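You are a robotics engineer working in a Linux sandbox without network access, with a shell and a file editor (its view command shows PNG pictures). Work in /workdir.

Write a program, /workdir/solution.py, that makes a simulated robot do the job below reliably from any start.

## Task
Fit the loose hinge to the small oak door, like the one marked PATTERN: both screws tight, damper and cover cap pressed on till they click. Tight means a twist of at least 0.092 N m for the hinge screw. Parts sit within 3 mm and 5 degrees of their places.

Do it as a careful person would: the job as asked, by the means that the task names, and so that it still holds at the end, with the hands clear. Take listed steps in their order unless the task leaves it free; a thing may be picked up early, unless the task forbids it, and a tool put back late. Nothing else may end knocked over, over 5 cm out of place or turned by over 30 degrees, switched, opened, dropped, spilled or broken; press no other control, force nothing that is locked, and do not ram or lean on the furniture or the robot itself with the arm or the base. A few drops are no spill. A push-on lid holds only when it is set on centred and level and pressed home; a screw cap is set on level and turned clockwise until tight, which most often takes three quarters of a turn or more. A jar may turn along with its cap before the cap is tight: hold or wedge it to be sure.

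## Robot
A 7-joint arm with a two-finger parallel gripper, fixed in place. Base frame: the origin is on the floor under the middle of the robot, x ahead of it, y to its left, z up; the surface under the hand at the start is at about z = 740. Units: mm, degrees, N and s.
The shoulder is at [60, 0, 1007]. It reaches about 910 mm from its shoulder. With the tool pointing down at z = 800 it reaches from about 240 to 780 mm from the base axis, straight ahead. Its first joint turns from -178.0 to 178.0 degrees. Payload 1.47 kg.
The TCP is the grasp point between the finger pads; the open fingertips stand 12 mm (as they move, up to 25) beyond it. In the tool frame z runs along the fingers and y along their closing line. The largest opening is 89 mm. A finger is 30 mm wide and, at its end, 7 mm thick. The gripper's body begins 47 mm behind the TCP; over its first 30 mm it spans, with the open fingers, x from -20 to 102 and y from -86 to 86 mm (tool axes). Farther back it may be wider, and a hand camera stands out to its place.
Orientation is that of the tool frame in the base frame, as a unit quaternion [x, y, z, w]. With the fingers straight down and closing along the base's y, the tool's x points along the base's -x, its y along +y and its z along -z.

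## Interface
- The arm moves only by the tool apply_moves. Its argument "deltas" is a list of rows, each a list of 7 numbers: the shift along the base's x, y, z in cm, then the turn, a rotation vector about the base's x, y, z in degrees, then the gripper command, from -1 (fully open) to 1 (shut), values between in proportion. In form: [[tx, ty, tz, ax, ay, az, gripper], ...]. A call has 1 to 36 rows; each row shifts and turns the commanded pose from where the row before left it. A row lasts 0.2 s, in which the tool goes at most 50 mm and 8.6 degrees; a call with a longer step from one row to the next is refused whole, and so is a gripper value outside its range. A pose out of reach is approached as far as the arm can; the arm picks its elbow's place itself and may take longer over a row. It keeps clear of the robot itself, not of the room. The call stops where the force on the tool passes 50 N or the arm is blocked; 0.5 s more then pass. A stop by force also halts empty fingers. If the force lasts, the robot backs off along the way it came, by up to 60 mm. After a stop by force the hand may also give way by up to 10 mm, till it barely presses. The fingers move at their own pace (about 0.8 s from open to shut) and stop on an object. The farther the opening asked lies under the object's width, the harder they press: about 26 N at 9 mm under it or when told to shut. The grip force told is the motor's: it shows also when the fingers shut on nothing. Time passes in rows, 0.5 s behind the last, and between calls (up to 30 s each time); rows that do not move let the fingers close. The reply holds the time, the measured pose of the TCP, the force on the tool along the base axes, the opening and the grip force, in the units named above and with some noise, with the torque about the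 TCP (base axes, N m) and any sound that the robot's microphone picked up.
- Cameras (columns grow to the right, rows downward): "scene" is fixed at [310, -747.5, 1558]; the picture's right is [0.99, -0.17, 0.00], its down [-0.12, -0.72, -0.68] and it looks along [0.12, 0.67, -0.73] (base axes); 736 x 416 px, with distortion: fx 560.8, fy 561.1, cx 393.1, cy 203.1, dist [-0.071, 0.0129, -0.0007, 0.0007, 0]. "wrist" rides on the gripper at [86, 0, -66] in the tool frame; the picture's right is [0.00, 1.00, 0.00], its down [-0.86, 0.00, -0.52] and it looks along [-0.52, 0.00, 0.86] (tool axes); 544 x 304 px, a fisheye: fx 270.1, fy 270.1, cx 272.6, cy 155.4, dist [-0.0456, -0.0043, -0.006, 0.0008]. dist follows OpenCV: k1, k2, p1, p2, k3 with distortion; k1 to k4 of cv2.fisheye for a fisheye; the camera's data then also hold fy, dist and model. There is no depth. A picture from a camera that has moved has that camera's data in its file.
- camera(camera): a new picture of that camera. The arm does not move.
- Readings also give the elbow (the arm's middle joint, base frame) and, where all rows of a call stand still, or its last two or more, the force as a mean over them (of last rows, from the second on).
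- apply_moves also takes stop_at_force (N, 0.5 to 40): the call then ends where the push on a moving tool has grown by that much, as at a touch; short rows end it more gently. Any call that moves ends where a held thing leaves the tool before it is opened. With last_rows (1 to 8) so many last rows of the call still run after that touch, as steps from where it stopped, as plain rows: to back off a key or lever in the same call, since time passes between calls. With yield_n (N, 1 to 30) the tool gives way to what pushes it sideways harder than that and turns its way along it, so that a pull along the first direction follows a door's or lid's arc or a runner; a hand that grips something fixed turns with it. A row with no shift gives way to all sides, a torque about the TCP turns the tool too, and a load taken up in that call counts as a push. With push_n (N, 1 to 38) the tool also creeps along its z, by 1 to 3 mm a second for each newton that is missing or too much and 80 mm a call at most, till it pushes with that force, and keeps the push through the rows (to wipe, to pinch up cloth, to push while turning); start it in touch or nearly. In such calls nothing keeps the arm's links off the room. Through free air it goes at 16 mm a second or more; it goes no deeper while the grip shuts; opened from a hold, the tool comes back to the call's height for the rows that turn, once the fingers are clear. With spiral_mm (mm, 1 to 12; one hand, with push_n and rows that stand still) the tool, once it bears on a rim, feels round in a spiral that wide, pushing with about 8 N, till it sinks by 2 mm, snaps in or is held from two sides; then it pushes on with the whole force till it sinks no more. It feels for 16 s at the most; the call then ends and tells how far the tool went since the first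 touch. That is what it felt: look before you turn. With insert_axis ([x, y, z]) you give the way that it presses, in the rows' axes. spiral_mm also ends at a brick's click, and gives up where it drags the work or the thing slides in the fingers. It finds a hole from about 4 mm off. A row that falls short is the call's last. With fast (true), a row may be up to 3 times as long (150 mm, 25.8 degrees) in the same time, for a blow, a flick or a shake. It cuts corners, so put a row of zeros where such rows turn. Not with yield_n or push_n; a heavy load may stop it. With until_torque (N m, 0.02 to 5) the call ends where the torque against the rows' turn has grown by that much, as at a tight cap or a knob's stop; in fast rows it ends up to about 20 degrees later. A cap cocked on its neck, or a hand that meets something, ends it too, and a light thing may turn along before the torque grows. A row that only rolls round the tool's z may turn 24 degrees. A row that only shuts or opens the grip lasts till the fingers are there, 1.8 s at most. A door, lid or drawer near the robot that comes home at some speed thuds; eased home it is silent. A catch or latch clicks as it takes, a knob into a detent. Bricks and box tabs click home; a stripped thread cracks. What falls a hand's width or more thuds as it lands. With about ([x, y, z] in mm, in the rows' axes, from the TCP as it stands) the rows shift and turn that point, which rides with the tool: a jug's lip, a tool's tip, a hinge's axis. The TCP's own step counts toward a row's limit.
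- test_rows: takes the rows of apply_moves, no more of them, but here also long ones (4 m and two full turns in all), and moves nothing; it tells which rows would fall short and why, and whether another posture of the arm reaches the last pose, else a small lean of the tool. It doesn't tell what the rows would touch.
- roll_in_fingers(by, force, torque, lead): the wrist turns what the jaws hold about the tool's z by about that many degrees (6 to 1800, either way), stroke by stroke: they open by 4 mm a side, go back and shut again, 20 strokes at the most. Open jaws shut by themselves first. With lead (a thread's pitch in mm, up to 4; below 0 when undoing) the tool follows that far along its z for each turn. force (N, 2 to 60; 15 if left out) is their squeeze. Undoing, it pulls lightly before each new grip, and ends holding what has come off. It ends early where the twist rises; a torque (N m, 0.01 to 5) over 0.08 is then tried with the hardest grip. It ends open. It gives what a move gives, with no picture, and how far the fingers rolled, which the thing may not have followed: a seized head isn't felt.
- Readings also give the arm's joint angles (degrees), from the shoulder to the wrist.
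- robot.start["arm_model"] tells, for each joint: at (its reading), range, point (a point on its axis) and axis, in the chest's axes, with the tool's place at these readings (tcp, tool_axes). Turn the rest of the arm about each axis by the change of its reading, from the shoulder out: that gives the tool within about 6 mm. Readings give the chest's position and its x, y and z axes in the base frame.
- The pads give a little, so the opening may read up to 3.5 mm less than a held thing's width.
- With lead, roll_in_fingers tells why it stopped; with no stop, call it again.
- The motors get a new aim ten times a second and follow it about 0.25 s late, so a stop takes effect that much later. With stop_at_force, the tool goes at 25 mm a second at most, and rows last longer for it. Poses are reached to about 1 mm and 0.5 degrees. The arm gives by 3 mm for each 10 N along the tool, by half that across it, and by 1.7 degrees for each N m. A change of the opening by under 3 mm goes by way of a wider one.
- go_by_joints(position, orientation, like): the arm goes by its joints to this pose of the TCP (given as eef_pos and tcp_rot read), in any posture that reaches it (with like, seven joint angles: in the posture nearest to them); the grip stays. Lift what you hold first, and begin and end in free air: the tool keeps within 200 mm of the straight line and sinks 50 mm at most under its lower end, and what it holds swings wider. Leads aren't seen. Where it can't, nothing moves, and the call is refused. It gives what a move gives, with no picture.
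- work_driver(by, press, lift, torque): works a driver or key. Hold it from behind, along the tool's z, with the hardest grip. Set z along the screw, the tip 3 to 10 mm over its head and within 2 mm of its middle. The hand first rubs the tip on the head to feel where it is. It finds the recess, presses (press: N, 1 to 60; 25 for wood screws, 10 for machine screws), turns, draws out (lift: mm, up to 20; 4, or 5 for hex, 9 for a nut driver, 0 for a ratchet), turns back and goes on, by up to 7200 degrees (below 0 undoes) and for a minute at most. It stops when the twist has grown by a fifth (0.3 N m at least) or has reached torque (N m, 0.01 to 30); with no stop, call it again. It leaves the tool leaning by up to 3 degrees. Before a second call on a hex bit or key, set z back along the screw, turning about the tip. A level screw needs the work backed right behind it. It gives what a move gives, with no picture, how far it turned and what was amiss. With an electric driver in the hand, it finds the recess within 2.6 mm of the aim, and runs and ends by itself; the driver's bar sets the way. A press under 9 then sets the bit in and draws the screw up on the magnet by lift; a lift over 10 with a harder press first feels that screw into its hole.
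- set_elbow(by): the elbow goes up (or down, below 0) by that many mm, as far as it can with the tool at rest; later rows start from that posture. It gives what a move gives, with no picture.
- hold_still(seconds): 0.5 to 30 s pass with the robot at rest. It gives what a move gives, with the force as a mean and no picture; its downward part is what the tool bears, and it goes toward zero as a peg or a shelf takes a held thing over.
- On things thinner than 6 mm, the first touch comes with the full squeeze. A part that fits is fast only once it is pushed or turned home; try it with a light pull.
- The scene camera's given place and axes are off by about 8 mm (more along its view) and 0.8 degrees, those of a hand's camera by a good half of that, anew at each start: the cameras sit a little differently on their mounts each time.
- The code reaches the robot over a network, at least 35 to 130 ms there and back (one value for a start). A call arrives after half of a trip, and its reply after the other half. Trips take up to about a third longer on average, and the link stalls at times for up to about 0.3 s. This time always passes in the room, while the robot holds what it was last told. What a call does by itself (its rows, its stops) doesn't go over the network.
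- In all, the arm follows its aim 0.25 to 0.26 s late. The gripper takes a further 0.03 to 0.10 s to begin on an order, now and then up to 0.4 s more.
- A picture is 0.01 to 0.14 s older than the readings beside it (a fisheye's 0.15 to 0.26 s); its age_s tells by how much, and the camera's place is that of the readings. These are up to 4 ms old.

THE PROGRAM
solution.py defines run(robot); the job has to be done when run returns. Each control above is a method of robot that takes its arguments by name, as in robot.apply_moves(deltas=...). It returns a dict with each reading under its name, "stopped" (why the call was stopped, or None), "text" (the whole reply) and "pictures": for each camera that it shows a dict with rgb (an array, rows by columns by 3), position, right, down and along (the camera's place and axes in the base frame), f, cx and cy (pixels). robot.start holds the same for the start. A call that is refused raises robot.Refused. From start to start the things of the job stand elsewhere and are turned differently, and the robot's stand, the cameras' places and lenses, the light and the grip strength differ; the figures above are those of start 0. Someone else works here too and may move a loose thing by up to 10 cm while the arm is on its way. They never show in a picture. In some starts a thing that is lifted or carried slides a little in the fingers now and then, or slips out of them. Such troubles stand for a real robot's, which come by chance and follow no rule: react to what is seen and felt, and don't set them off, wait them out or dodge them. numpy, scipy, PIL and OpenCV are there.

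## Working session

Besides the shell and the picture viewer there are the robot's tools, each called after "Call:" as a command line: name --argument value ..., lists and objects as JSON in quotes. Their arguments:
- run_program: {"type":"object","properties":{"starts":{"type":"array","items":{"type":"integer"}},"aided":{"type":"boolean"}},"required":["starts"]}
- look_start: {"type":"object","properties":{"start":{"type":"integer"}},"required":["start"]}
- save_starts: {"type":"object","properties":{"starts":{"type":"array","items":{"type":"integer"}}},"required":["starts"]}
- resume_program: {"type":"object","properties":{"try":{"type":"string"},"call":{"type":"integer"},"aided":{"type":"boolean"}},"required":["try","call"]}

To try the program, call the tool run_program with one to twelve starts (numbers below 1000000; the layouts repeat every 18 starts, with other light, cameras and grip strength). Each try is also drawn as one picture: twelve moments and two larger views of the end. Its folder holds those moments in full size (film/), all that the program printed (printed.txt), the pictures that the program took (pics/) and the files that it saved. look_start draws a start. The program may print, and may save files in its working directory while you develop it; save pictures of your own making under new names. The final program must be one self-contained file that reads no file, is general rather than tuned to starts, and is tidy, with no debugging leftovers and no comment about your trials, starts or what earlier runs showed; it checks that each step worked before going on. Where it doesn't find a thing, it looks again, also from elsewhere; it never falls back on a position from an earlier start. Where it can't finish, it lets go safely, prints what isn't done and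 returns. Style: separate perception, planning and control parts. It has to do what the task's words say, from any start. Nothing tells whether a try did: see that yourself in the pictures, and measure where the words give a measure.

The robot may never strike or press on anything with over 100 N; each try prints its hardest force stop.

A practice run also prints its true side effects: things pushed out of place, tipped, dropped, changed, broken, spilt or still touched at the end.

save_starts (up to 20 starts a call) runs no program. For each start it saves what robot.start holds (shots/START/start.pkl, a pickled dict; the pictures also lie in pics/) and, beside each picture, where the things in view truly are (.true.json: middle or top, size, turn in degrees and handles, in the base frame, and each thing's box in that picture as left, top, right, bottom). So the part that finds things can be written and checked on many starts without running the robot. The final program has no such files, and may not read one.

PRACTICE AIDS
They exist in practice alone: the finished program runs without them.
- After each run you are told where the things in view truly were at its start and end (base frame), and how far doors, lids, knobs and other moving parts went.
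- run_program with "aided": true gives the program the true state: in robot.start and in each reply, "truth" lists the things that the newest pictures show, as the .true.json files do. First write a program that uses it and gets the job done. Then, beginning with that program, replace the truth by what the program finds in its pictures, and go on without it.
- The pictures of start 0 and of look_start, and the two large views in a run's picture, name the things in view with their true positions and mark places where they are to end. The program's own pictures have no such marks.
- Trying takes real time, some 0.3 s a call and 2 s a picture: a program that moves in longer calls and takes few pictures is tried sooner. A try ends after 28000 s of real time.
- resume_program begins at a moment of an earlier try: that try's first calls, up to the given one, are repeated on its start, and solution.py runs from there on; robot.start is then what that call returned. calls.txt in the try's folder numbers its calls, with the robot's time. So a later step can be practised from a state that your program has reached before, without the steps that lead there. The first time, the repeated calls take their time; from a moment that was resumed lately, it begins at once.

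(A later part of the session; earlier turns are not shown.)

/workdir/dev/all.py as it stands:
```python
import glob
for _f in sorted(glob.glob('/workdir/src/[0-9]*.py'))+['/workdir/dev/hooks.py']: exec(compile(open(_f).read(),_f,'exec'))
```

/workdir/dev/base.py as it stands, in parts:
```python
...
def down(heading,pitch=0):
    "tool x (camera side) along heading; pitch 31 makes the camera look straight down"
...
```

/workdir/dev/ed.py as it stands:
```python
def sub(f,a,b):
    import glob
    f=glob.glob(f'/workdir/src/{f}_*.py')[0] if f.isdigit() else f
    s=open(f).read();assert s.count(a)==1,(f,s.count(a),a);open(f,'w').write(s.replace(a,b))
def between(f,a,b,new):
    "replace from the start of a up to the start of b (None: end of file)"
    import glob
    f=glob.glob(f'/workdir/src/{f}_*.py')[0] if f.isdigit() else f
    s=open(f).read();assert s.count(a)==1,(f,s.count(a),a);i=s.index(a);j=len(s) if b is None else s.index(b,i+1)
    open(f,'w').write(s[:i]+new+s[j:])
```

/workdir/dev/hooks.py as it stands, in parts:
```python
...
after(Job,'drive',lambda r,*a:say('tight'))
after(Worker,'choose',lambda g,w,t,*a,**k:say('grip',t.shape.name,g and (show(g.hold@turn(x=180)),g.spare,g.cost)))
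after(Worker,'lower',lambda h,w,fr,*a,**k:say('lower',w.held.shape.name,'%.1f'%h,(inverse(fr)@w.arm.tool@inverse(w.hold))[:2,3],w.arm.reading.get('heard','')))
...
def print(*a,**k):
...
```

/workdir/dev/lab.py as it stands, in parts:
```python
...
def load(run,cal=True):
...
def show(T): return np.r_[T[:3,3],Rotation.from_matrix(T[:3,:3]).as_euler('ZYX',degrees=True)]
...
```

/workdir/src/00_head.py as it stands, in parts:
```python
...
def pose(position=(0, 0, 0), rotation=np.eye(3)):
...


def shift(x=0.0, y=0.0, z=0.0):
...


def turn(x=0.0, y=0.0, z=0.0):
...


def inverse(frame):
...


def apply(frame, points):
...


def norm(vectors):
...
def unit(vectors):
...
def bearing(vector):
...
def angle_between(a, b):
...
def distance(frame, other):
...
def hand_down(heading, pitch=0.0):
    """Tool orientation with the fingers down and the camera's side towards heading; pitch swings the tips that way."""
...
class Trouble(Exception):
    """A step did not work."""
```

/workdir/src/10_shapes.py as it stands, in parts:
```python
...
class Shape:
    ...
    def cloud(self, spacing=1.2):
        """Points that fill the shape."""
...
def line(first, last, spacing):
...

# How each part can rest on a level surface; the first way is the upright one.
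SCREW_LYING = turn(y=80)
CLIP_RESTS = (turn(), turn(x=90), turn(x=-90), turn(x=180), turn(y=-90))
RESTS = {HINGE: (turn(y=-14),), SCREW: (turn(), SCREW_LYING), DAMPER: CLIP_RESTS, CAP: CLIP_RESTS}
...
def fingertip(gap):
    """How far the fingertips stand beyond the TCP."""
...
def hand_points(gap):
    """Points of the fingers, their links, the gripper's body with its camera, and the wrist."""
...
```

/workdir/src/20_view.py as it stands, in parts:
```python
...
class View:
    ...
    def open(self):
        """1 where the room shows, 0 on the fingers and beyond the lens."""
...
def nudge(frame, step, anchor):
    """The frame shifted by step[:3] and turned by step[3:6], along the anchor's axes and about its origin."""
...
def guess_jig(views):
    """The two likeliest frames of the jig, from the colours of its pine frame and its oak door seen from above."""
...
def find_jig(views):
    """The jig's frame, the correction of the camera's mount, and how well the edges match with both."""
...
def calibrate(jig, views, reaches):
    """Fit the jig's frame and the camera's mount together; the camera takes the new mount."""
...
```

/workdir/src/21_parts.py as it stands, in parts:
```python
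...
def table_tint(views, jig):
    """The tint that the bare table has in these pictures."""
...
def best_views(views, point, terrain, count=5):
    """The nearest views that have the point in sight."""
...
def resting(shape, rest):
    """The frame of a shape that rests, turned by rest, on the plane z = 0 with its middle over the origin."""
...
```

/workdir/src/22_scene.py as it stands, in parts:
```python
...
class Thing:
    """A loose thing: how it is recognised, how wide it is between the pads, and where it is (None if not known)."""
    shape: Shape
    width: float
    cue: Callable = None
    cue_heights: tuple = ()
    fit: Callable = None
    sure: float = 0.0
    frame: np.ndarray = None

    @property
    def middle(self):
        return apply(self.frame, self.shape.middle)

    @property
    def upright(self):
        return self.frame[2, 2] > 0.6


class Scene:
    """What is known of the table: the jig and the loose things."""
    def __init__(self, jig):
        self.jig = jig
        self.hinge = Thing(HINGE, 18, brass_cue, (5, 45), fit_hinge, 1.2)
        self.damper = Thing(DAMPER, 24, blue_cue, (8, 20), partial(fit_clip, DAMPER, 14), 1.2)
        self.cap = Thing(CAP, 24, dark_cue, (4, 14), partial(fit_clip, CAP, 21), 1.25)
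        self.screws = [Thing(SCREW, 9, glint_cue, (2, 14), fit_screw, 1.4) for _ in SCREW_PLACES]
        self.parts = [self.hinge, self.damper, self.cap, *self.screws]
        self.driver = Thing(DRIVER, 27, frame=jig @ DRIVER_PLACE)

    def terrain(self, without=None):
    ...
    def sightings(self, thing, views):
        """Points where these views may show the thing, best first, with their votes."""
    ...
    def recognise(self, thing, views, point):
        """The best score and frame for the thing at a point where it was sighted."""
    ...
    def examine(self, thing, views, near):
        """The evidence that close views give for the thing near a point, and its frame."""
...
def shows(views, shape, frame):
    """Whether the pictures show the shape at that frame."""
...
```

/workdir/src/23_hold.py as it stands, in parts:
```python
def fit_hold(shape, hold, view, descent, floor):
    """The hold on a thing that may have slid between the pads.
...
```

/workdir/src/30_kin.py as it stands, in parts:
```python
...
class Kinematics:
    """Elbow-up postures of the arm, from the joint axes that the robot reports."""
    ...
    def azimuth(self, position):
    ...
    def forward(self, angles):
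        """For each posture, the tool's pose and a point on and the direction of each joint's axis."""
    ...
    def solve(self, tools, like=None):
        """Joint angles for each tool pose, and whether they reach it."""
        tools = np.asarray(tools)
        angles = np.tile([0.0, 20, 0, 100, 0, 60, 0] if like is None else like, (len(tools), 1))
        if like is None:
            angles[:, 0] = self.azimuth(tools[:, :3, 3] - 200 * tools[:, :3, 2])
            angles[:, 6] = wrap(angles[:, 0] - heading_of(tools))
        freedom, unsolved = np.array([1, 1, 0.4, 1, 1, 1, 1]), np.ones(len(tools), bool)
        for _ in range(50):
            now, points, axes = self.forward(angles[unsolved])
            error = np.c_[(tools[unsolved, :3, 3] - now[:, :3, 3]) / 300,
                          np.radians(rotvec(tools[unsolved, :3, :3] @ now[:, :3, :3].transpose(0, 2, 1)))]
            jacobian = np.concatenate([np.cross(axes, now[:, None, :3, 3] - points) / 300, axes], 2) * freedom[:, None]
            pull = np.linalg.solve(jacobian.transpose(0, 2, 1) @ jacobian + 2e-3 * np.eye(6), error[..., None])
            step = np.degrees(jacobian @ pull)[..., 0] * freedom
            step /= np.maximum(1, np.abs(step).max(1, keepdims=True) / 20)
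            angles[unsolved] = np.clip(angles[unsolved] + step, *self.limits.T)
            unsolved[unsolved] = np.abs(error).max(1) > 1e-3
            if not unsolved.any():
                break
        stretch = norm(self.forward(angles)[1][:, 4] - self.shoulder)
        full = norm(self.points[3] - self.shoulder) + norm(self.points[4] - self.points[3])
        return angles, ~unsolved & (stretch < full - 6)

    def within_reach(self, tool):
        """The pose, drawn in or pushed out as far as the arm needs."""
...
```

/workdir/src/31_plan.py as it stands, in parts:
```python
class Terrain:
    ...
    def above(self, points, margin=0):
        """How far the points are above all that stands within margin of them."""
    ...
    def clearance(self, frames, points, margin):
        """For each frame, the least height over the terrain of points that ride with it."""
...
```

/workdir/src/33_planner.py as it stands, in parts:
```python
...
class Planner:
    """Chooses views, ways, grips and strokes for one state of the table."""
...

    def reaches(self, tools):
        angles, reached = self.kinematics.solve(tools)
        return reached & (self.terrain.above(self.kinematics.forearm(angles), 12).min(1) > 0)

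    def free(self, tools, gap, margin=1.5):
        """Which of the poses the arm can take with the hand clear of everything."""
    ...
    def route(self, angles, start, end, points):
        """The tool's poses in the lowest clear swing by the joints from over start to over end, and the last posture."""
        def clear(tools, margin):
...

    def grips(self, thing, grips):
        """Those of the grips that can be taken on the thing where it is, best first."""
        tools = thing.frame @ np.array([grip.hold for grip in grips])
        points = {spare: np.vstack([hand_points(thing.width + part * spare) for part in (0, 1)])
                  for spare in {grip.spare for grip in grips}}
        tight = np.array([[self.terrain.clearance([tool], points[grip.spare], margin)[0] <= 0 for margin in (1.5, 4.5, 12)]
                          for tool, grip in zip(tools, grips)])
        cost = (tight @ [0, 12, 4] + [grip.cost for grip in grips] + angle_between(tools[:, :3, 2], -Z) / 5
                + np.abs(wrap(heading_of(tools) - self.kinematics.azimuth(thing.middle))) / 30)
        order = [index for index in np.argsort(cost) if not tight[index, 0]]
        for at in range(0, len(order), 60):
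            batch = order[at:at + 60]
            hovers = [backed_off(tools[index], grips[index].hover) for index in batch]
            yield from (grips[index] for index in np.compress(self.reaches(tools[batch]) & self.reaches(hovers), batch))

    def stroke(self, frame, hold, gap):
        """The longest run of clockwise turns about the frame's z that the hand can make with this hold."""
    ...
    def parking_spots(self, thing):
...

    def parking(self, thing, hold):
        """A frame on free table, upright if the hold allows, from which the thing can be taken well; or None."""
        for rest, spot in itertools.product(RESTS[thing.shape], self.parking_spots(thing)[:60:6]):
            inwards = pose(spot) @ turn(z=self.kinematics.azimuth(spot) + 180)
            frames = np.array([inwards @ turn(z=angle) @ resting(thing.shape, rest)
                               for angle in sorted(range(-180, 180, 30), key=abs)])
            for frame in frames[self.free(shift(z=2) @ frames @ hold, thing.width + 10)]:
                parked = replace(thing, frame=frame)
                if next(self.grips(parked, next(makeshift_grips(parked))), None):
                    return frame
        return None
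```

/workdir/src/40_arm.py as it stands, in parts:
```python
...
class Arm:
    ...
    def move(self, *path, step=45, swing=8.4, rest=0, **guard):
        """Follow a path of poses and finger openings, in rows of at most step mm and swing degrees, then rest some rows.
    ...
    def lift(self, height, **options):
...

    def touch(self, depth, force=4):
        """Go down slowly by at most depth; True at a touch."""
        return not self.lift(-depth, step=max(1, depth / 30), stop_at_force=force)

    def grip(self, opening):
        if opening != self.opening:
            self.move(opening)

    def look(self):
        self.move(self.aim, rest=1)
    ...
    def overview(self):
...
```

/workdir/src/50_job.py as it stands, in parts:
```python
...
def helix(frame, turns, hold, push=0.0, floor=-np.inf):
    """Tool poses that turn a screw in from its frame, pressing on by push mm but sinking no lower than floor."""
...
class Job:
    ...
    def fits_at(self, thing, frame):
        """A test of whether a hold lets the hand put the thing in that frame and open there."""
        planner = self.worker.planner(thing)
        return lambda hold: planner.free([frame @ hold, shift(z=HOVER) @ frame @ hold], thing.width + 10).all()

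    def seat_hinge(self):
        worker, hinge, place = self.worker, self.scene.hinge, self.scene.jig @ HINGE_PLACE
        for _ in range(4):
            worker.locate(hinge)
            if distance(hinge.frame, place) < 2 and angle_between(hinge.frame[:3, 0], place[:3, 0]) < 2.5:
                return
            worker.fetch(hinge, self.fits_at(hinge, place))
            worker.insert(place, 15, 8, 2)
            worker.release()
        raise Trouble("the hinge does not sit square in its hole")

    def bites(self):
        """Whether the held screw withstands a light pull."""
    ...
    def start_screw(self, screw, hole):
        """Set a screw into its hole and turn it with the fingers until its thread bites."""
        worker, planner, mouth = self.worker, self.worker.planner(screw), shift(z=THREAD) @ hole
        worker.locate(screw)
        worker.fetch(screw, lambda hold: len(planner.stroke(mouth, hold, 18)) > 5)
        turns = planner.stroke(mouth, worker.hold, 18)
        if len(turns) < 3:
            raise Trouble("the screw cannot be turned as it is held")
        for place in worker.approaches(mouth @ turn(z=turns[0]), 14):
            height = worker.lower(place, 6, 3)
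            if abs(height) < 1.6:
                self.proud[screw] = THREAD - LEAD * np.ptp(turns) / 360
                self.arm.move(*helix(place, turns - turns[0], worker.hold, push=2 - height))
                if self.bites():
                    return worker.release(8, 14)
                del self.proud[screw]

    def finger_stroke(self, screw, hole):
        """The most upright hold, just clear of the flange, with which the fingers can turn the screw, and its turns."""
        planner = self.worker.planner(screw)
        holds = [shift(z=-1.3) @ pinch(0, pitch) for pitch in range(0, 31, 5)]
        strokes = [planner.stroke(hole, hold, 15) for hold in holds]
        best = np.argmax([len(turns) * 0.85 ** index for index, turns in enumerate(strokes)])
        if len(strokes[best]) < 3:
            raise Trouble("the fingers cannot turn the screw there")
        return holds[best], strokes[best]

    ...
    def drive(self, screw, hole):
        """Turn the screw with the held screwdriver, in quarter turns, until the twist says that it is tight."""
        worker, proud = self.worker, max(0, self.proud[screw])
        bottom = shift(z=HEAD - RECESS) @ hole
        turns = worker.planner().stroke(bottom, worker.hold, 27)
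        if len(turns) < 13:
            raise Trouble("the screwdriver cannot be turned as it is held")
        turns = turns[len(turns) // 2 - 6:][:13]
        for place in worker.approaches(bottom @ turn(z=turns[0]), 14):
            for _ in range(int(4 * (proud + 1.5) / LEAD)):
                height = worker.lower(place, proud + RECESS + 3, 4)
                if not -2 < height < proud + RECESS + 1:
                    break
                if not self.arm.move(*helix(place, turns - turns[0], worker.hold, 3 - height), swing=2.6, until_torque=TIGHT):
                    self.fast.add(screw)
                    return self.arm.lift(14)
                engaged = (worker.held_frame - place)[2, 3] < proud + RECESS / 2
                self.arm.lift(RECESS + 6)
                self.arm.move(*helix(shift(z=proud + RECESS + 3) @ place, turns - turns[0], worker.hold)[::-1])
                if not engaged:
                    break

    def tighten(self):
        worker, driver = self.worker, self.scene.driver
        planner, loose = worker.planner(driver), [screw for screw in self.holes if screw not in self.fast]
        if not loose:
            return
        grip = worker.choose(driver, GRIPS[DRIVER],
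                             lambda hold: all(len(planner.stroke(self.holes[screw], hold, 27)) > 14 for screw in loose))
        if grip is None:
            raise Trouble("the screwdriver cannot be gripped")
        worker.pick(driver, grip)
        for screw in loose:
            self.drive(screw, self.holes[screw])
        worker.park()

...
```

```bash
cd /workdir && cat > src/32_grips.py <<'EOF'
HOVER = 32


@dataclass(frozen=True, eq=False)
class Grip:
    """A way to hold a thing: the tool's pose in the thing's frame, its width there, the spare opening, and a cost."""
    hold: np.ndarray
    width: float
    spare: float
    cost: float
    hover: float = HOVER


def pinch(heading, pitch):
    """The tool's pose for closed fingers whose lowest corner is at z = 0, their pads' lower part round the z axis."""
    side, inset = (1 if pitch >= 0 else -1), 15 - abs(pitch) / 3
    return turn(z=heading) @ pose(-side * inset * X, hand_down(0, pitch)) @ shift(15 * side, 0, -fingertip(0))


def pinches(width, spots, headings, pitches, spares):
    """Grips at spots (x, z of the fingers' lowest corner, cost); upright ones and wide openings cost least."""
    return [Grip(shift(x, 0, z) @ pinch(heading, pitch), width, spare, cost + abs(pitch) + spares[0] - spare)
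            for (x, z, cost), heading, pitch, spare in itertools.product(spots, headings, pitches, spares)]


def in_rest(rest, grips):
    """Grips that were laid out level round a thing that rests turned."""
    return [replace(grip, hold=inverse(rest) @ grip.hold) for grip in grips]


PITCHES = (0, 10, -10, 20, -20, 30, -30, 42, -42)
GRIPS = {
    HINGE: pinches(18, [(x, z, abs(x + 42) / 2 + 2 * abs(z - 6)) for x in (-35, -42, -50, -60, -70, -80) for z in (2, 6, 9, 12)],
                   (0, 180), PITCHES, (16, 8)),
    DAMPER: pinches(24, [(0, 3, 0), (0, 9, 6), (-8, 3, 8), (8, 3, 8)], (0, 180), PITCHES, (16, 8)),
    CAP: pinches(24, [(0, 2, 0), (0, 5, 6), (-10, 2, 8), (10, 2, 8)], (0, 180), PITCHES, (16, 8)),
    SCREW: (pinches(9, [(0, -6, 0)], range(0, 360, 15), (0,), (12, 7))
            + pinches(9, [(0, -7, 10)], range(0, 360, 15), PITCHES[1:], (12, 7))),
    DRIVER: [Grip(pose(130 * Z, hand_down(22.5 + heading, pitch)) @ shift(z=-10), 27, 18, pitch, 66)
             for heading in range(0, 360, 45) for pitch in range(0, 66, 5)]}
# Taken from behind with the hand nearly level, a lying screw points along the fingers.
RAISING_GRIPS = in_rest(SCREW_LYING, pinches(9, [(2.7, -4.5, 0)], (180,), (60,), (12, 7)))


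def working_grips(thing):
    """Grips with which the thing, as it rests, can be put into its place."""
    return GRIPS[thing.shape] if thing.upright else RAISING_GRIPS if thing.shape is SCREW else []


def levelled(thing, angle):
    """The thing's frame and size when it is turned by an angle from lying along x, standing on z = 0 round the z axis."""
    lengthwise = min(thing.frame[:3, [0, 2]].T, key=lambda axis: abs(axis[2]))
    rest = turn(z=angle - bearing(lengthwise)) @ pose(rotation=thing.frame[:3, :3])
    points = apply(rest, thing.shape.cloud(8))
    size = np.ptp(points, axis=0)
    return pose(-points.min(0) - size * [0.5, 0.5, 0]) @ rest, size


def tipping_grips(thing):
    """Slanted grips that let the hand set a thing down on the face that is now beyond the fingertips."""
    grips = []
    for angle, (pitch, inset) in itertools.product(range(0, 360, 90), ((55, 22.5), (-35, 23.2))):
        rest, (length, width, _) = levelled(thing, angle)
        grips += in_rest(rest, pinches(round(width), [(np.sign(pitch) * (length / 2 - inset), 2, 0)], (0,), (pitch,), (14, 7)))
    return grips


def grabs(thing):
    """Grips from all round, which leave it to the closing fingers to line the thing up."""
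    grips = []
    for angle in range(0, 360, 15):
        rest, (length, width, _) = levelled(thing, angle)
        spots = [(x, 0.6 if thing.shape is SCREW else 2.5, 4 * width + abs(x) / 2) for x in np.linspace(-1, 1, 5) * (length / 4 + 9)]
        grips += in_rest(rest, pinches(round(width), spots, (0,), (0,), (12, 6))
                         + pinches(round(width), spots[2:3], (0,), (20, -20, 42, -42), (12, 6)))
    return grips


def leaning(grips):
    """The grips with the hand leant sideways."""
    tips = shift(z=fingertip(0))
    return [replace(grip, cost=grip.cost + 2 * abs(roll),
                    hold=grip.hold @ tips @ turn(x=roll) @ shift(z=-abs(roll) / 4) @ inverse(tips))
            for grip in grips for roll in (12, -12, 24, -24)]


def makeshift_grips(thing):
    """Sets of grips with which to move a thing to a better place, the best set first."""
    yield working_grips(thing) or tipping_grips(thing)
    grips = GRIPS[HINGE] if thing.shape is HINGE else grabs(thing)
    yield grips
    yield leaning(grips)


def lined_up(hold, shape):
    """The hold after the pads have centred the thing and turned it flat against them."""
    held = inverse(hold)
    if shape.boxes:
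        across = max(np.vstack([held[:3, :3].T, -held[:3, :3].T]), key=lambda axis: axis[1])
    else:
        across = unit(Y - held[1, 2] * held[:3, 2]) if abs(held[1, 2]) < 0.8 else Y
    swing = unit(np.cross(across, Y)) * angle_between(across, Y)
    held = nudge(held, (0, 0, 0, *swing), shift(z=fingertip(0) - 6))
    return inverse(shift(y=-apply(held, shape.middle)[1]) @ held)


def backed_off(tool, height):
    """The pose from which the fingers come down on a thing: above, but with no shift along their closing line."""
    return pose(height * unit(Z - tool[2, 1] * tool[:3, 1])) @ tool


EOF
cat > /tmp/e.py <<'EOF'
exec(open('/workdir/dev/ed.py').read())
sub('22','how it is recognised, how wide it is between the pads, and where','how it is recognised, and where')
sub('22','    width: float\n','')
for a in ('HINGE, 18','DAMPER, 24','CAP, 24','SCREW, 9','DRIVER, 27'): sub('22','Thing('+a,'Thing('+a.split(',')[0])
sub('30','angles = np.tile([0.0, 20, 0, 100, 0, 60, 0] if like is None else like, (len(tools), 1))','angles = np.full((len(tools), 7), (0, 20, 0, 100, 0, 60, 0) if like is None else like, float)')
between('33','    def grips(self','        cost = (tight','''    def carriage(self, angles, start, end, points, via):
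        """Tool poses that lead low over the ground from start through the via points to end; None if out of reach."""
        corners = np.array([start[:3, 3], *via, end[:3, 3]])
        ways = np.r_[0, np.cumsum(norm(np.diff(corners[:, :2], axis=0)))]
        first, last = self.kinematics.solve([start], angles)[0][0], self.kinematics.solve([end])[0][0]
        postures = np.linspace(first, last, int(max(ways[-1] / 16, np.abs(last - first).max() / 6)) + 2)
        tools, steps = self.kinematics.forward(postures)[0], np.arange(len(postures))
        tools[:, :3, 3] = np.transpose([np.interp(steps / steps[-1] * ways[-1], ways, axis) for axis in corners.T])
        tools[0], tools[-1] = start, end
        lowest = tools[:, 2, 3] + 8 - self.terrain.clearance(tools, points, 12)
        lowest[[0, -1]] = np.maximum(lowest, tools[:, 2, 3])[[0, -1]]
        tools[:, 2, 3] = (lowest - 12 * np.maximum(np.abs(steps - steps[:, None]) - 1, 0)).max(1)
        return tools if self.reaches(tools, postures).all() else None

    def grips(self, thing, grips):
        """Those of the grips that can be taken on the thing where it is, best first."""
        if not grips:
            return
        tools = thing.frame @ np.array([grip.hold for grip in grips])
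        sweeps = (apply(tool, np.vstack([hand_points(grip.width), hand_points(grip.width + grip.spare)]))
                  for tool, grip in zip(tools, grips))
        tight = np.array([[self.terrain.above(sweep, margin).min() <= 0 for margin in (1.5, 4.5, 12)] for sweep in sweeps])
''')
sub('33','''    def reaches(self, tools):
        angles, reached = self.kinematics.solve(tools)''','''    def reaches(self, tools, like=None):
        angles, reached = self.kinematics.solve(tools, like)''')
between('33','    def parking(self',None,'''    def parking(self, thing, rest, hold):
        """A frame in which the held thing can be left in that rest on free table, and taken well again; or None."""
        rest = resting(thing.shape, rest)
        if apply(rest @ hold, hand_points(40))[:, 2].min() < -2:
            return None
        for spot in self.parking_spots(thing)[:60:6]:
            inwards = pose(spot) @ turn(z=self.kinematics.azimuth(spot) + 180)
            frames = np.array([inwards @ turn(z=angle) @ rest for angle in sorted(range(-180, 180, 30), key=abs)])
            for frame in frames[self.free(shift(z=2) @ frames @ hold, 40) & self.reaches(shift(z=HOVER) @ frames @ hold)]:
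                parked = replace(thing, frame=frame)
                if next(self.grips(parked, next(makeshift_grips(parked))), None):
                    return frame
        return None


''')
between('40','    def touch(self','    def grip(self','''    def touch(self, depth, force=4):
        """Go down slowly by at most depth; True at a touch.

        Each stop shifts the commanded pose a little, unannounced; so the aim is first drawn towards the measured pose.
        """
        start, self.aim = self.aim, between(self.aim, self.tool, 2)[0]
        return not self.move(shift(z=-1) @ start, shift(z=-depth) @ start, step=max(0.6, depth / 28), stop_at_force=force)

''')
EOF
python3 /tmp/e.py
cat > src/41_worker.py <<'EOF'
SURVEY_SPOTS = ((-190, -170), (-190, 90), (-190, 330), (20, 350), (220, 320), (220, 60), (90, -170))
SEARCH = np.array([pose(0.6 * count ** 0.5 * rot(137.5 * count * Z) @ X) for count in (0, *range(24))])   # an even spiral


class Worker:
    """Looks for things, picks them up, carries them and puts them down."""

    def __init__(self, robot):
        self.arm, self.kinematics = Arm(robot), Kinematics(robot.start)
        self.scene = self.held = self.hold = self.held_width = None
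        self.failed_picks = []

    def planner(self, without=None):
        return Planner(self.kinematics, self.scene.terrain(without or self.held))

    def travel(self, tool, via=()):
        """Go to a pose. A held thing goes slowly and low, by way of the via points, and comes down feeling its way."""
        arm, planner = self.arm, self.planner()
        angles, points, path = arm.reading["joint angles"], hand_points(round(arm.gap)), None
        if self.held:
            points = np.vstack([points, apply(inverse(self.hold), self.held.shape.cloud(8))])
            paths = (planner.carriage(angles, arm.aim, tool, points, via[:count]) for count in range(len(via), -1, -1))
            path = next((path for path in paths if path is not None), None)
        if path is None:
            swing, posture = planner.route(angles, arm.aim, tool, points)
            arm.move(swing[0])
            arm.swing(swing, posture)
        else:
            arm.move(*path, step=21)
        arm.move(tool, **{"step": 5, "stop_at_force": 6} if self.held else {})

    def look_at(self, point, reach, count, twist=0):
        views = []
        for tool in self.planner().views(point, reach, count, twist):
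            self.travel(tool)
            self.arm.grip(FULL_GAP)
            views.append(self.arm.look())
        return views

    def survey(self, twist=0):
        return [view for x, y in SURVEY_SPOTS for view in self.look_at(apply(self.scene.jig, (x, y, 25)), 290, 1, twist)]

    def get_bearings(self):
        """Find the jig, calibrate the hand's camera on it, and see roughly where the parts are."""
        views = []
        for attempt in range(4):
            self.scene = Scene(guess_jig([self.arm.overview(), *views])[attempt % 2])
            self.arm.camera.mount = CAMERA_MOUNT
            views = self.look_at(apply(self.scene.jig, (20, 70, 45)), 340, 4, 10 * attempt)
            jig, score = find_jig(views) if views else (None, 0)
            if score > 0.7:
                break
        else:
            raise Trouble("the door in its jig was not found")
        self.scene = Scene(jig)
        views += self.survey()
        self.arm.camera.tint = table_tint(views, jig)
        close = self.look_at(apply(jig, (-10, 20, 33)), 170, 3)
        self.scene = Scene(calibrate(jig, views + close, (3, 2, 1.5, 1, 1))[0])
        for thing in self.scene.parts:
            for point, _ in self.scene.sightings(thing, views)[:1]:
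                thing.frame = self.scene.recognise(thing, views, point)[1]

    def leads(self, thing):
        """Points at which to look for the thing: where it was last seen, round about there, then all over the table."""
        if thing.frame is not None:
            yield thing.middle
            around = self.look_at(thing.middle, 260, 4)
            yield from (point for point, _ in self.scene.sightings(thing, around)[:3])
        for twist in (0, 20):
            views = self.look_at(apply(self.scene.jig, (20, 70, 45)), 300, 3, twist) + self.survey(twist)
            yield from (point for point, _ in self.scene.sightings(thing, views)[:5])

    def locate(self, thing):
        """Measure in close views where the thing is."""
        best = (0, None)
        for point in self.leads(thing):
            views = self.look_at(point, 185 if thing is self.scene.hinge else 160, 3)
            best = max(best, self.scene.examine(thing, views, point), key=score_of)
            if best[0] > thing.sure:
                break
        if best[0] < 0.75 * thing.sure:
            raise Trouble(f"the {thing.shape.name} was not found")
        thing.frame = best[1]

    def choose(self, thing, grips, suits):
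        """The best grip that has not failed there yet and whose hold suits what is to follow, or None."""
        def failed(tool):
            return any(distance(tool, other) < 2.5 and np.abs(tool - other)[:3, :3].max() < 0.1 for other in self.failed_picks)

        possible = self.planner(thing).grips(thing, grips)
        return next((grip for grip in possible if not failed(thing.frame @ grip.hold) and suits(grip.hold)), None)

    def close_in(self, thing, hover):
        """Go to the hover pose, and make sure that the thing is still below."""
        self.travel(hover)
        views, frame = best_views([self.arm.look()], thing.middle, self.scene.terrain(thing)), thing.frame
        if views and not shows(views, thing.shape, frame):
            self.locate(thing)
            if distance(thing.frame, frame) > 3:
                raise Trouble(f"the {thing.shape.name} is no longer where it was")
            self.travel(hover)

    def pick(self, thing, grip, exact=True):
        arm, tool = self.arm, thing.frame @ grip.hold
        arm.grip(grip.width + grip.spare)
        self.close_in(thing, backed_off(tool, grip.hover))
        arm.grip(grip.width + grip.spare)
        grazing = self.scene.terrain(thing).clearance([tool], hand_points(grip.width), 0)[0] < 1
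        if arm.move(shift(z=3 * grazing) @ tool, step=4, stop_at_force=6) and grazing:
            arm.touch(6, 3)
        if distance(arm.tool, tool) < 4:
            arm.grip(0)
        if arm.opening or arm.gap < 3 or (exact and abs(arm.gap - grip.width) > 2):
            self.failed_picks.append(tool)
            raise Trouble(f"the fingers did not get hold of the {thing.shape.name}")
        self.held, self.hold, self.held_width = thing, lined_up(inverse(thing.frame) @ arm.tool, thing.shape), grip.width
        arm.lift(12, step=4)

    def rearrange(self, thing):
        """Move a part to free table, and turn it as far towards upright as one grip allows."""
        planner = self.planner(thing)
        for rest, grips in itertools.product(RESTS[thing.shape], makeshift_grips(thing)):
            grip = self.choose(thing, grips, lambda hold: planner.parking(thing, rest, lined_up(hold, thing.shape)) is not None)
            if grip:
                self.pick(thing, grip, exact=False)
                return self.park()
        self.failed_picks.clear()
        raise Trouble(f"the {thing.shape.name} cannot be gripped where it is")

    def fetch(self, thing, suits):
        """Pick a located part up with a hold that suits what is to follow; where none can be had, move it first."""
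        for _ in range(5):
            if grip := self.choose(thing, working_grips(thing), suits):
                return self.pick(thing, grip)
            self.rearrange(thing)
            self.locate(thing)
        raise Trouble(f"the {thing.shape.name} does not come to lie well")

    @property
    def held_frame(self):
        return self.arm.tool @ inverse(self.hold)

    def lower(self, frame, start, force):
        """Lower the held thing from start mm over a frame until it bears; returns how far above the frame it stopped."""
        arm, goal = self.arm, frame @ self.hold
        arm.lift(max(0, goal[2, 3] + start - arm.aim[2, 3]))
        if arm.move(shift(z=start) @ goal, step=5, stop_at_force=6):
            arm.touch(start + 3 + force / 3, force)
        return arm.tool[2, 3] - goal[2, 3]

    def release(self, spare=10, hover=HOVER):
        self.held.frame, self.held = self.held_frame, None
        self.arm.grip(self.arm.gap + spare)
        self.arm.move(backed_off(self.arm.aim, hover), step=12)

    def measure_hold(self, frame):
        """Find out anew how the held thing sits in the fingers, by a look and a touch on bare ground."""
        proving, floor = self.planner().proving(self.held.shape, frame, self.hold)
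        self.travel(shift(z=25) @ proving @ self.hold)
        view = self.arm.look()
        if not self.arm.touch(55, 3):
            raise Trouble(f"the {self.held.shape.name} has slid too far in the fingers")
        self.hold = fit_hold(self.held.shape, self.hold, view, (view.tool - self.arm.tool)[2, 3], floor)
        self.arm.lift(10)
        if not self.planner().free([shift(z=1) @ frame @ self.hold], self.held_width, 0)[0]:
            raise Trouble(f"the {self.held.shape.name} has slid too far in the fingers")

    def approaches(self, frame, hover, via=()):
        """Bring the held thing over a frame and yield places to try round it, measuring the hold anew now and then."""
        self.travel(shift(z=hover) @ frame @ self.hold, [apply(self.scene.jig, (x, y, 0)) for x, y in via])
        view = self.arm.look()
        if abs(self.arm.gap - self.held_width) > 2.5:
            raise Trouble(f"the {self.held.shape.name} is no longer held properly")
        if shows([view], self.held.shape, self.held_frame):
            yield from frame @ SEARCH[:5]
        for count in (12, len(SEARCH)):
            self.measure_hold(frame)
            self.travel(shift(z=hover) @ frame @ self.hold)
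            yield from frame @ SEARCH[:count]
        raise Trouble(f"the {self.held.shape.name} does not go into place")

    def insert(self, frame, start, force, slack, via=()):
        """Lower the held thing into a frame, until it bears within slack of it."""
        for place in self.approaches(frame, start + 8, via):
            if abs(self.lower(place, start, force)) < slack:
                return

    def park(self):
        """Put the held thing down: the screwdriver into its stand, a part on free table, upright if the hold allows."""
        if self.held is self.scene.driver:
            self.insert(self.scene.jig @ DRIVER_PLACE, 60, 5, 20)
            return self.release(18, 66)
        planner = self.planner()
        for rest in RESTS[self.held.shape]:
            if (frame := planner.parking(self.held, rest, self.hold)) is not None:
                self.travel(shift(z=12) @ frame @ self.hold)
                if self.lower(frame, 6, 3) < -3:
                    self.arm.touch(HOVER)
                break
        else:
            spot = planner.parking_spots(self.held)[0]
            self.travel(pose(spot + 100 * Z, hand_down(self.kinematics.azimuth(spot))))
            self.arm.touch(90)
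        return self.release()

    def recover(self):
        """After a Trouble, get the hand empty and clear."""
        arm = self.arm
        arm.move(rest=2)
        if self.held and arm.gap < 2:
            fall = self.scene.terrain(self.held).above(apply(self.held_frame, self.held.shape.middle))
            self.held.frame, self.held = shift(z=5 - fall) @ self.held_frame, None
        if not self.held:
            arm.grip(min(arm.gap + 8, FULL_GAP))
        arm.move(self.kinematics.within_reach(shift(z=15) @ arm.aim), step=8)
        if self.held:
            self.park()

    def withdraw(self, home):
        self.recover()
        self.travel(home)
        self.arm.grip(FULL_GAP)


EOF
cat > /tmp/e.py <<'EOF'
exec(open('/workdir/dev/ed.py').read())
sub('50','thing.width + 10).all()','GRIPS[thing.shape][0].width + 10).all()')
sub('50','''            worker.insert(place, 15, 8, 2)
''','''            worker.insert(place, 15, 8, 2, self.way_in(0))
''')
sub('50','''    def seat_hinge(self):''','''    def way_in(self, goal):
        """Points (x, y in the jig's frame) that lead the hand over bare wood, past both hinges, to the goal's y."""
        x, y, _ = apply(inverse(self.scene.jig), self.arm.tool[:3, 3])
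        if x < -20:
            return [(x, 90), (40, 80), (40, goal)] if goal else [(min(x, -130), 90)] * int(y > 130)
        return [(65, 220)] * int(y > 220) + [(65, 120)] * int(y > 120) + [(40, goal)] * bool(goal)

    def seat_hinge(self):''')
between('50','        turns = planner.stroke(mouth, worker.hold, 18)','    def finger_stroke','''        turns = planner.stroke(mouth, worker.hold, 18)[:19]
        if len(turns) < 3:
            raise Trouble("the screw cannot be turned as it is held")
        mouth, turns = mouth @ turn(z=turns[0]), turns - turns[0]
        for place in worker.approaches(mouth, 14, self.way_in((inverse(self.scene.jig) @ hole)[1, 3])):
            height = worker.lower(place, 6, 3)
            if abs(height) < 1.6:
                self.proud[screw] = THREAD - LEAD * np.ptp(turns) / 360
                self.arm.move(*helix(place, turns, worker.hold, push=2 - height))
                if self.bites():
                    return worker.release(8, 14)
                del self.proud[screw]
                self.arm.move(*helix(shift(z=6) @ place, turns, worker.hold)[::-1])

''')
between('50','        for place in worker.approaches(bottom','    def tighten','''        bottom, turns, clear = bottom @ turn(z=turns[0]), turns - turns[0], proud + RECESS + 3
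        for place in worker.approaches(bottom, 14):
            for _ in range(int(4 * (proud + 1.5) / LEAD)):
                height = worker.lower(place, clear, 4)
                if not -2 < height < proud + RECESS + 1:
                    break
                if not self.arm.move(*helix(place, turns, worker.hold, 3 - height), swing=3.8, until_torque=TIGHT):
                    self.fast.add(screw)
                    return self.arm.lift(14, step=4)
                engaged = (worker.held_frame - place)[2, 3] < proud + 1
                self.arm.move(*helix(shift(z=clear + 1) @ place, turns, worker.hold)[::-1], step=4)
                if not engaged:
                    break

''')
sub('/workdir/dev/hooks.py','g.spare,g.cost','g.width,g.spare,round(g.cost)')
EOF
python3 /tmp/e.py; cat t2.py
```

```text
exec(open('dev/lab.py').read())
for L,(jig,out) in pickle.load(open('dev/frames.pkl','rb')).items():
    if len(sys.argv)>1 and str(L) not in sys.argv: continue
    K=Kinematics(pickle.load(open(f'shots/{L}/start.pkl','rb')));S=Scene(jig)
    for i,fr in out: S.parts[i].frame=fr
    for i,fr in out:
        th=S.parts[i];th.frame=fr
        if i: S.hinge.frame=jig@HINGE_PLACE
        P=Planner(K,S.terrain(th));t=time.time()
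        place=jig@HINGE_PLACE@[np.eye(4),DAMPER_PLACE,CAP_PLACE,np.eye(4)][i];G=GRIPS[th.shape]
        suits=(lambda hold:P.free([place@hold,shift(z=HOVER)@place@hold],th.width+10).all()) if i<3 else (lambda hold:len(P.stroke(jig@shift(z=10)@SCREW_PLACES[1],hold,18))>5)
        g=next((g for g in P.grips(th,G) if suits(g.hold)),None) if th.upright else None;how='direct'
        if g is None:
            for how,G in enumerate(makeshift_grips(th)):
                g=next((g for g in P.grips(th,G) if P.parking(th,lined_up(g.hold,th.shape)) is not None),None)
                if g: how=how,show(inverse(jig)@P.parking(th,lined_up(g.hold,th.shape))).round().tolist();break
        if g is None or g.cost>6: print(L,th.shape.name,show(inverse(jig)@fr).round(),how,g and (show(g.hold@turn(x=180)).round().tolist(),g.spare,g.cost),round(time.time()-t,1))
```

```bash
cd /workdir && cat > t2.py <<'EOF'
exec(open('dev/lab.py').read())
def plan(K,S,th,i):
    jig=S.jig;P=Planner(K,S.terrain(th));t=time.time()
    place=jig@HINGE_PLACE@[np.eye(4),DAMPER_PLACE,CAP_PLACE,np.eye(4)][i]
    suits=(lambda hold:P.free([place@hold,shift(z=HOVER)@place@hold],GRIPS[th.shape][0].width+10).all()) if i<3 else (lambda hold:len(P.stroke(jig@shift(z=10)@SCREW_PLACES[1],hold,18))>5)
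    g=next((g for g in P.grips(th,working_grips(th)) if suits(g.hold)),None);how='direct';fr=None
    if g is None:
        for rest,(how,G) in itertools.product(RESTS[th.shape],enumerate(makeshift_grips(th))):
            g=next((g for g in P.grips(th,G) if P.parking(th,rest,lined_up(g.hold,th.shape)) is not None),None)
            if g: fr=P.parking(th,rest,lined_up(g.hold,th.shape));how=how,show(inverse(jig)@fr).round().tolist();break
    if g is None or g.cost>6: print(L,th.shape.name,show(inverse(jig)@th.frame).round(),how,g and (show(inverse(jig)@th.frame@g.hold@turn(x=180)).round().tolist()[3:],g.width,g.spare,g.cost),round(time.time()-t,1))
    return fr
import warnings;warnings.simplefilter('ignore')
for L,(jig,out) in pickle.load(open('dev/frames.pkl','rb')).items():
    if len(sys.argv)>1 and str(L) not in sys.argv: continue
    K=Kinematics(pickle.load(open(f'shots/{L}/start.pkl','rb')));S=Scene(jig)
    for i,fr in out: S.parts[i].frame=fr
    if 'x' in sys.argv:
        S.hinge.frame=jig@HINGE_PLACE
        for i in (1,2,3):
            th=S.parts[i];old=th.frame
            for spot in (shift(-200,60,0),shift(-43,90,12)):
              for rest in RESTS[th.shape][1:]:
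                th.frame=jig@spot@turn(z=70)@resting(th.shape,rest);print('--')
                for k in range(4):
                    th.frame=plan(K,S,th,i)
                    if th.frame is None: break
            th.frame=old
        continue
    for i,fr in out:
        th=S.parts[i];th.frame=fr
        if i: S.hinge.frame=jig@HINGE_PLACE
        plan(K,S,th,i)
EOF
python3 - <<'EOF'
exec(open('/workdir/dev/ed.py').read())
sub('10','CLIP_RESTS = (turn(), turn(x=90), turn(x=-90), turn(x=180), turn(y=-90))','CLIP_RESTS = (turn(), turn(y=-90), turn(x=90), turn(x=-90), turn(x=180))')
sub('10','the first way is the upright one','upright first, upside down last')
EOF
python3 t2.py; python3 t2.py 1 x
```

```text
0 hinge [ 153.  341.   17. -123.  -14.  -15.] (0, [-126.0, 353.0, 15.0, -176.0, -14.0, 0.0]) ([46.0, -27.0, 16.0], 18, 16, 42.0) 2.2
2 hinge [119. 357.  18.  25.  -2.  -2.] direct ([25.0, -2.0, -2.0], 18, 16, 10.0) 0.2
2 screw [115. -87.   5.  67.  80.  -0.] (1, [-145.0, -168.0, 5.0, 160.0, 80.0, 0.0]) ([-83.0, 0.0, 0.0], 14, 6, np.float64(67.00069218668852)) 0.8
3 screw [-144.   32.   15.  -96.    0.    0.] direct ([-66.0, -20.0, -0.0], 9, 12, 30) 7.9
3 screw [-211.  -49.   15.  -93.    0.    0.] direct ([-78.0, -20.0, -0.0], 9, 12, 30) 6.0
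3 damper [ 219.  413.    0. -149.    0.    0.] direct ([31.0, 10.0, -0.0], 24, 16, 10) 0.1
4 hinge [-30. 284.  13.  81.  -5.   0.] 2 None 1.2
5 damper [-126.   62.    0.   61.    0.    0.] direct ([61.0, 0.0, 0.0], 24, 8, 8) 0.1
6 screw [  41. -313.    5. -107.   80.   -0.] (1, [-144.0, 17.0, 5.0, -140.0, 80.0, -0.0]) ([-2.0, 0.0, -0.0], 18, 12, np.float64(74.9828679292721)) 0.9
7 hinge [180. 339.  15. 135. -14.  -0.] direct ([135.0, 6.0, -0.0], 18, 16, 23.5) 0.3
7 damper [-110.   67.    0.  -54.    0.    0.] (1, [-161.0, -178.0, 0.0, 108.0, 0.0, 0.0]) ([-39.0, 0.0, -0.0], 30, 6, np.float64(137.0614430162134)) 0.4
10 screw [  83. -142.   15.   -3.    0.    0.] direct ([27.0, 20.0, -0.0], 9, 7, 35) 0.1
11 screw [ -53. -249.    5.   80.   80.    0.] (1, [-144.0, -141.0, 5.0, 134.0, 80.0, 0.0]) ([-100.0, 0.0, 0.0], 9, 12, np.float64(43.4997594473636)) 1.0
12 hinge [ 51. 379.  14. 117. -10.   1.] direct ([-63.0, 10.0, -1.0], 18, 16, 25.0) 0.2
12 screw [-142. -159.    5.  -73.   80.    0.] direct ([107.0, -60.0, -0.0], 9, 12, 60) 0.0
12 screw [  67. -181.   15.    3.    0.    0.] direct ([-72.0, 20.0, -0.0], 9, 12, 30) 0.1
12 damper [-118.  139.    0. -122.    0.    0.] direct ([58.0, 0.0, -0.0], 24, 8, 16) 0.0
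13 hinge [ 48. 372.  18.  60. -12. -34.] direct ([54.0, -4.0, -33.0], 18, 16, 22.0) 0.2
14 damper [-112.  165.    0.  144.    0.    0.] (1, [-157.0, 89.0, 0.0, 151.0, 0.0, 0.0]) ([-36.0, 0.0, -0.0], 24, 12, np.float64(100.19375000000002)) 0.5
17 hinge [ 208.  287.   15. -148.  -14.   -0.] direct ([32.0, -16.0, 0.0], 18, 16, 30.0) 0.4
--
1 damper [-197.   70.   14.   70.  -90.    0.] (0, [-181.0, 65.0, 0.0, 153.0, 0.0, 0.0]) ([-110.0, 35.0, -0.0], 24, 14, 35) 0.3
--
1 damper [-212.   56.   12.   70.    0.   90.] (0, [-197.0, 73.0, 14.0, 153.0, -90.0, 0.0]) ([70.0, 35.0, -0.0], 20, 14, 35) 1.5
1 damper [-197.   73.   14.  153.  -90.    0.] (0, [-197.0, 73.0, 14.0, 153.0, -90.0, 0.0]) ([-117.0, 35.0, -0.0], 20, 14, 35) 1.6
1 damper [-197.   73.   14.  153.  -90.    0.] (0, [-197.0, 73.0, 14.0, 153.0, -90.0, 0.0]) ([-117.0, 35.0, -0.0], 20, 14, 35) 1.7
1 damper [-197.   73.   14.  153.  -90.    0.] (0, [-197.0, 73.0, 14.0, 153.0, -90.0, 0.0]) ([-117.0, 35.0, -0.0], 20, 14, 35) 1.6
--
1 damper [-193.   49.   12.   70.    0.  -90.] (0, [-181.0, 65.0, 0.0, 153.0, 0.0, 0.0]) ([160.0, 35.0, 0.0], 44, 14, 35) 0.3
--
1 damper [-203.   52.   20.   70.    0. -180.] (0, [-197.0, 73.0, 14.0, 153.0, -90.0, 0.0]) ([70.0, 35.0, -0.0], 24, 14, 35) 1.4
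1 damper [-197.   73.   14.  153.  -90.    0.] (0, [-197.0, 73.0, 14.0, 153.0, -90.0, 0.0]) ([-117.0, 35.0, -0.0], 20, 14, 35) 1.4
1 damper [-197.   73.   14.  153.  -90.    0.] (0, [-197.0, 73.0, 14.0, 153.0, -90.0, 0.0]) ([-117.0, 35.0, -0.0], 20, 14, 35) 1.5
1 damper [-197.   73.   14.  153.  -90.    0.] (0, [-197.0, 73.0, 14.0, 153.0, -90.0, 0.0]) ([-117.0, 35.0, -0.0], 20, 14, 35) 1.4
--
1 damper [-40. 100.  26.  70. -90.   0.] (1, [-173.0, 96.0, 14.0, 157.0, -90.0, 0.0]) ([-5.0, 0.0, -0.0], 26, 12, np.float64(103.07275018843235)) 0.7
1 damper [-173.   96.   14.  157.  -90.    0.] (0, [-173.0, 96.0, 14.0, 157.0, -90.0, 0.0]) ([-113.0, 35.0, -0.0], 20, 14, 35) 1.4
1 damper [-173.   96.   14.  157.  -90.    0.] (0, [-173.0, 96.0, 14.0, 157.0, -90.0, 0.0]) ([-113.0, 35.0, -0.0], 20, 14, 35) 1.4
1 damper [-173.   96.   14.  157.  -90.    0.] (0, [-173.0, 96.0, 14.0, 157.0, -90.0, 0.0]) ([-113.0, 35.0, -0.0], 20, 14, 35) 1.4
--
1 damper [-55.  86.  24.  70.   0.  90.] (1, [-160.0, 80.0, 12.0, 157.0, 0.0, 90.0]) ([-5.0, 0.0, -0.0], 45, 12, np.float64(179.5552264282927)) 1.1
1 damper [-160.   80.   12.  157.    0.   90.] (0, [-173.0, 96.0, 14.0, 157.0, -90.0, 0.0]) ([-23.0, -55.0, -0.0], 20, 14, 55) 1.3
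1 damper [-173.   96.   14.  157.  -90.    0.] (0, [-173.0, 96.0, 14.0, 157.0, -90.0, 0.0]) ([-113.0, 35.0, -0.0], 20, 14, 35) 1.4
1 damper [-173.   96.   14.  157.  -90.    0.] (0, [-173.0, 96.0, 14.0, 157.0, -90.0, 0.0]) ([-113.0, 35.0, -0.0], 20, 14, 35) 1.4
--
1 damper [-36.  79.  24.  70.   0. -90.] 2 None 2.2
--
1 damper [ -46.   82.   32.   70.    0. -180.] 2 None 2.2
--
1 cover cap [-198.   66.   17.   70.  -90.    0.] (0, [-236.0, 21.0, 0.0, 145.0, 0.0, 0.0]) ([-110.0, 35.0, -0.0], 24, 14, 35) 0.3
--
1 cover cap [-206.   62.   12.   70.    0.   90.] (2, [-241.0, 24.0, 17.0, 145.0, -90.0, 0.0]) ([40.0, 20.0, -12.0], 27, 12, np.float64(153.80844986619442)) 1.2
1 cover cap [-241.   24.   17.  145.  -90.    0.] (0, [-236.0, 21.0, 0.0, 145.0, 0.0, 0.0]) ([-35.0, 35.0, 0.0], 24, 14, 35) 0.3
--
1 cover cap [-194.   58.   12.   70.    0.  -90.] (0, [-236.0, 21.0, 0.0, 145.0, 0.0, 0.0]) ([160.0, 35.0, 0.0], 34, 14, 35) 0.3
--
1 cover cap [-200.   60.   12.   70.    0. -180.] (2, [-236.0, 27.0, 17.0, 85.0, -90.0, 0.0]) ([40.0, 20.0, -12.0], 37, 12, np.float64(192.95279811725104)) 1.2
1 cover cap [-236.   27.   17.   85.  -90.    0.] (0, [-236.0, 21.0, 0.0, 145.0, 0.0, 0.0]) ([-95.0, 35.0, -0.0], 24, 14, 35) 0.2
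--
1 cover cap [-41.  96.  29.  70. -90.   0.] (1, [-169.0, 142.0, 17.0, 162.0, -90.0, 0.0]) ([-5.0, 0.0, -0.0], 18, 12, np.float64(71.95606851110016)) 0.6
1 cover cap [-169.  142.   17.  162.  -90.    0.] (0, [-169.0, 142.0, 17.0, 162.0, -90.0, 0.0]) ([-108.0, 35.0, 0.0], 12, 14, 35) 1.2
1 cover cap [-169.  142.   17.  162.  -90.    0.] (0, [-169.0, 142.0, 17.0, 162.0, -90.0, 0.0]) ([-108.0, 35.0, 0.0], 12, 14, 35) 1.2
1 cover cap [-169.  142.   17.  162.  -90.    0.] (0, [-169.0, 142.0, 17.0, 162.0, -90.0, 0.0]) ([-108.0, 35.0, 0.0], 12, 14, 35) 1.2
--
1 cover cap [-49.  92.  24.  70.   0.  90.] (1, [-165.0, 134.0, 12.0, 162.0, 0.0, 90.0]) ([-5.0, 0.0, -0.0], 36, 6, np.float64(148.5543280722948)) 1.0
1 cover cap [-165.  134.   12.  162.    0.   90.] (0, [-169.0, 142.0, 17.0, 162.0, -90.0, 0.0]) ([-18.0, -55.0, -0.0], 12, 14, 55) 1.1
1 cover cap [-169.  142.   17.  162.  -90.    0.] (0, [-169.0, 142.0, 17.0, 162.0, -90.0, 0.0]) ([-108.0, 35.0, 0.0], 12, 14, 35) 1.2
1 cover cap [-169.  142.   17.  162.  -90.    0.] (0, [-169.0, 142.0, 17.0, 162.0, -90.0, 0.0]) ([-108.0, 35.0, 0.0], 12, 14, 35) 1.2
--
1 cover cap [-37.  88.  24.  70.   0. -90.] (1, [-162.0, 146.0, 12.0, 162.0, 0.0, -90.0]) ([-5.0, 0.0, -0.0], 36, 6, np.float64(148.5543280722948)) 1.5
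1 cover cap [-162.  146.   12.  162.    0.  -90.] (0, [-164.0, 140.0, 0.0, -168.0, 0.0, 0.0]) ([-108.0, 35.0, -0.0], 34, 14, 35) 0.2
--
1 cover cap [ -43.   90.   24.   70.    0. -180.] (1, [-164.0, 140.0, 12.0, 162.0, 0.0, 180.0]) ([-5.0, 0.0, -0.0], 39, 6, np.float64(160.25294891092872)) 1.9
1 cover cap [-164.  140.   12.  162.    0.  180.] (0, [-168.0, 145.0, 17.0, 132.0, -90.0, 0.0]) ([-18.0, -55.0, -0.0], 24, 14, 55) 1.2
1 cover cap [-168.  145.   17.  132.  -90.    0.] (0, [-169.0, 142.0, 17.0, 162.0, -90.0, 0.0]) ([-138.0, 35.0, -0.0], 12, 14, 35) 1.2
1 cover cap [-169.  142.   17.  162.  -90.    0.] (0, [-169.0, 142.0, 17.0, 162.0, -90.0, 0.0]) ([-108.0, 35.0, 0.0], 12, 14, 35) 1.2
--
1 screw [-198.   66.    5.   70.   80.   -0.] (1, [-218.0, 25.0, 5.0, 147.0, 80.0, 0.0]) ([-110.0, 0.0, 0.0], 9, 12, np.float64(43.4997594473636)) 0.6
1 screw [-218.   25.    5.  147.   80.    0.] (0, [-212.0, 21.0, 15.0, 147.0, 0.0, 0.0]) ([-33.0, -60.0, -0.0], 9, 12, 60) 0.4
--
1 screw [-41.  96.  17.  70.  80.  -0.] (1, [-146.0, 142.0, 5.0, 163.0, 80.0, 0.0]) ([-5.0, 0.0, -0.0], 18, 6, np.float64(78.03375604261413)) 0.5
1 screw [-146.  142.    5.  163.   80.    0.] (0, [-139.0, 140.0, 15.0, 133.0, 0.0, 0.0]) ([-17.0, -60.0, -0.0], 9, 12, 60) 0.4
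```

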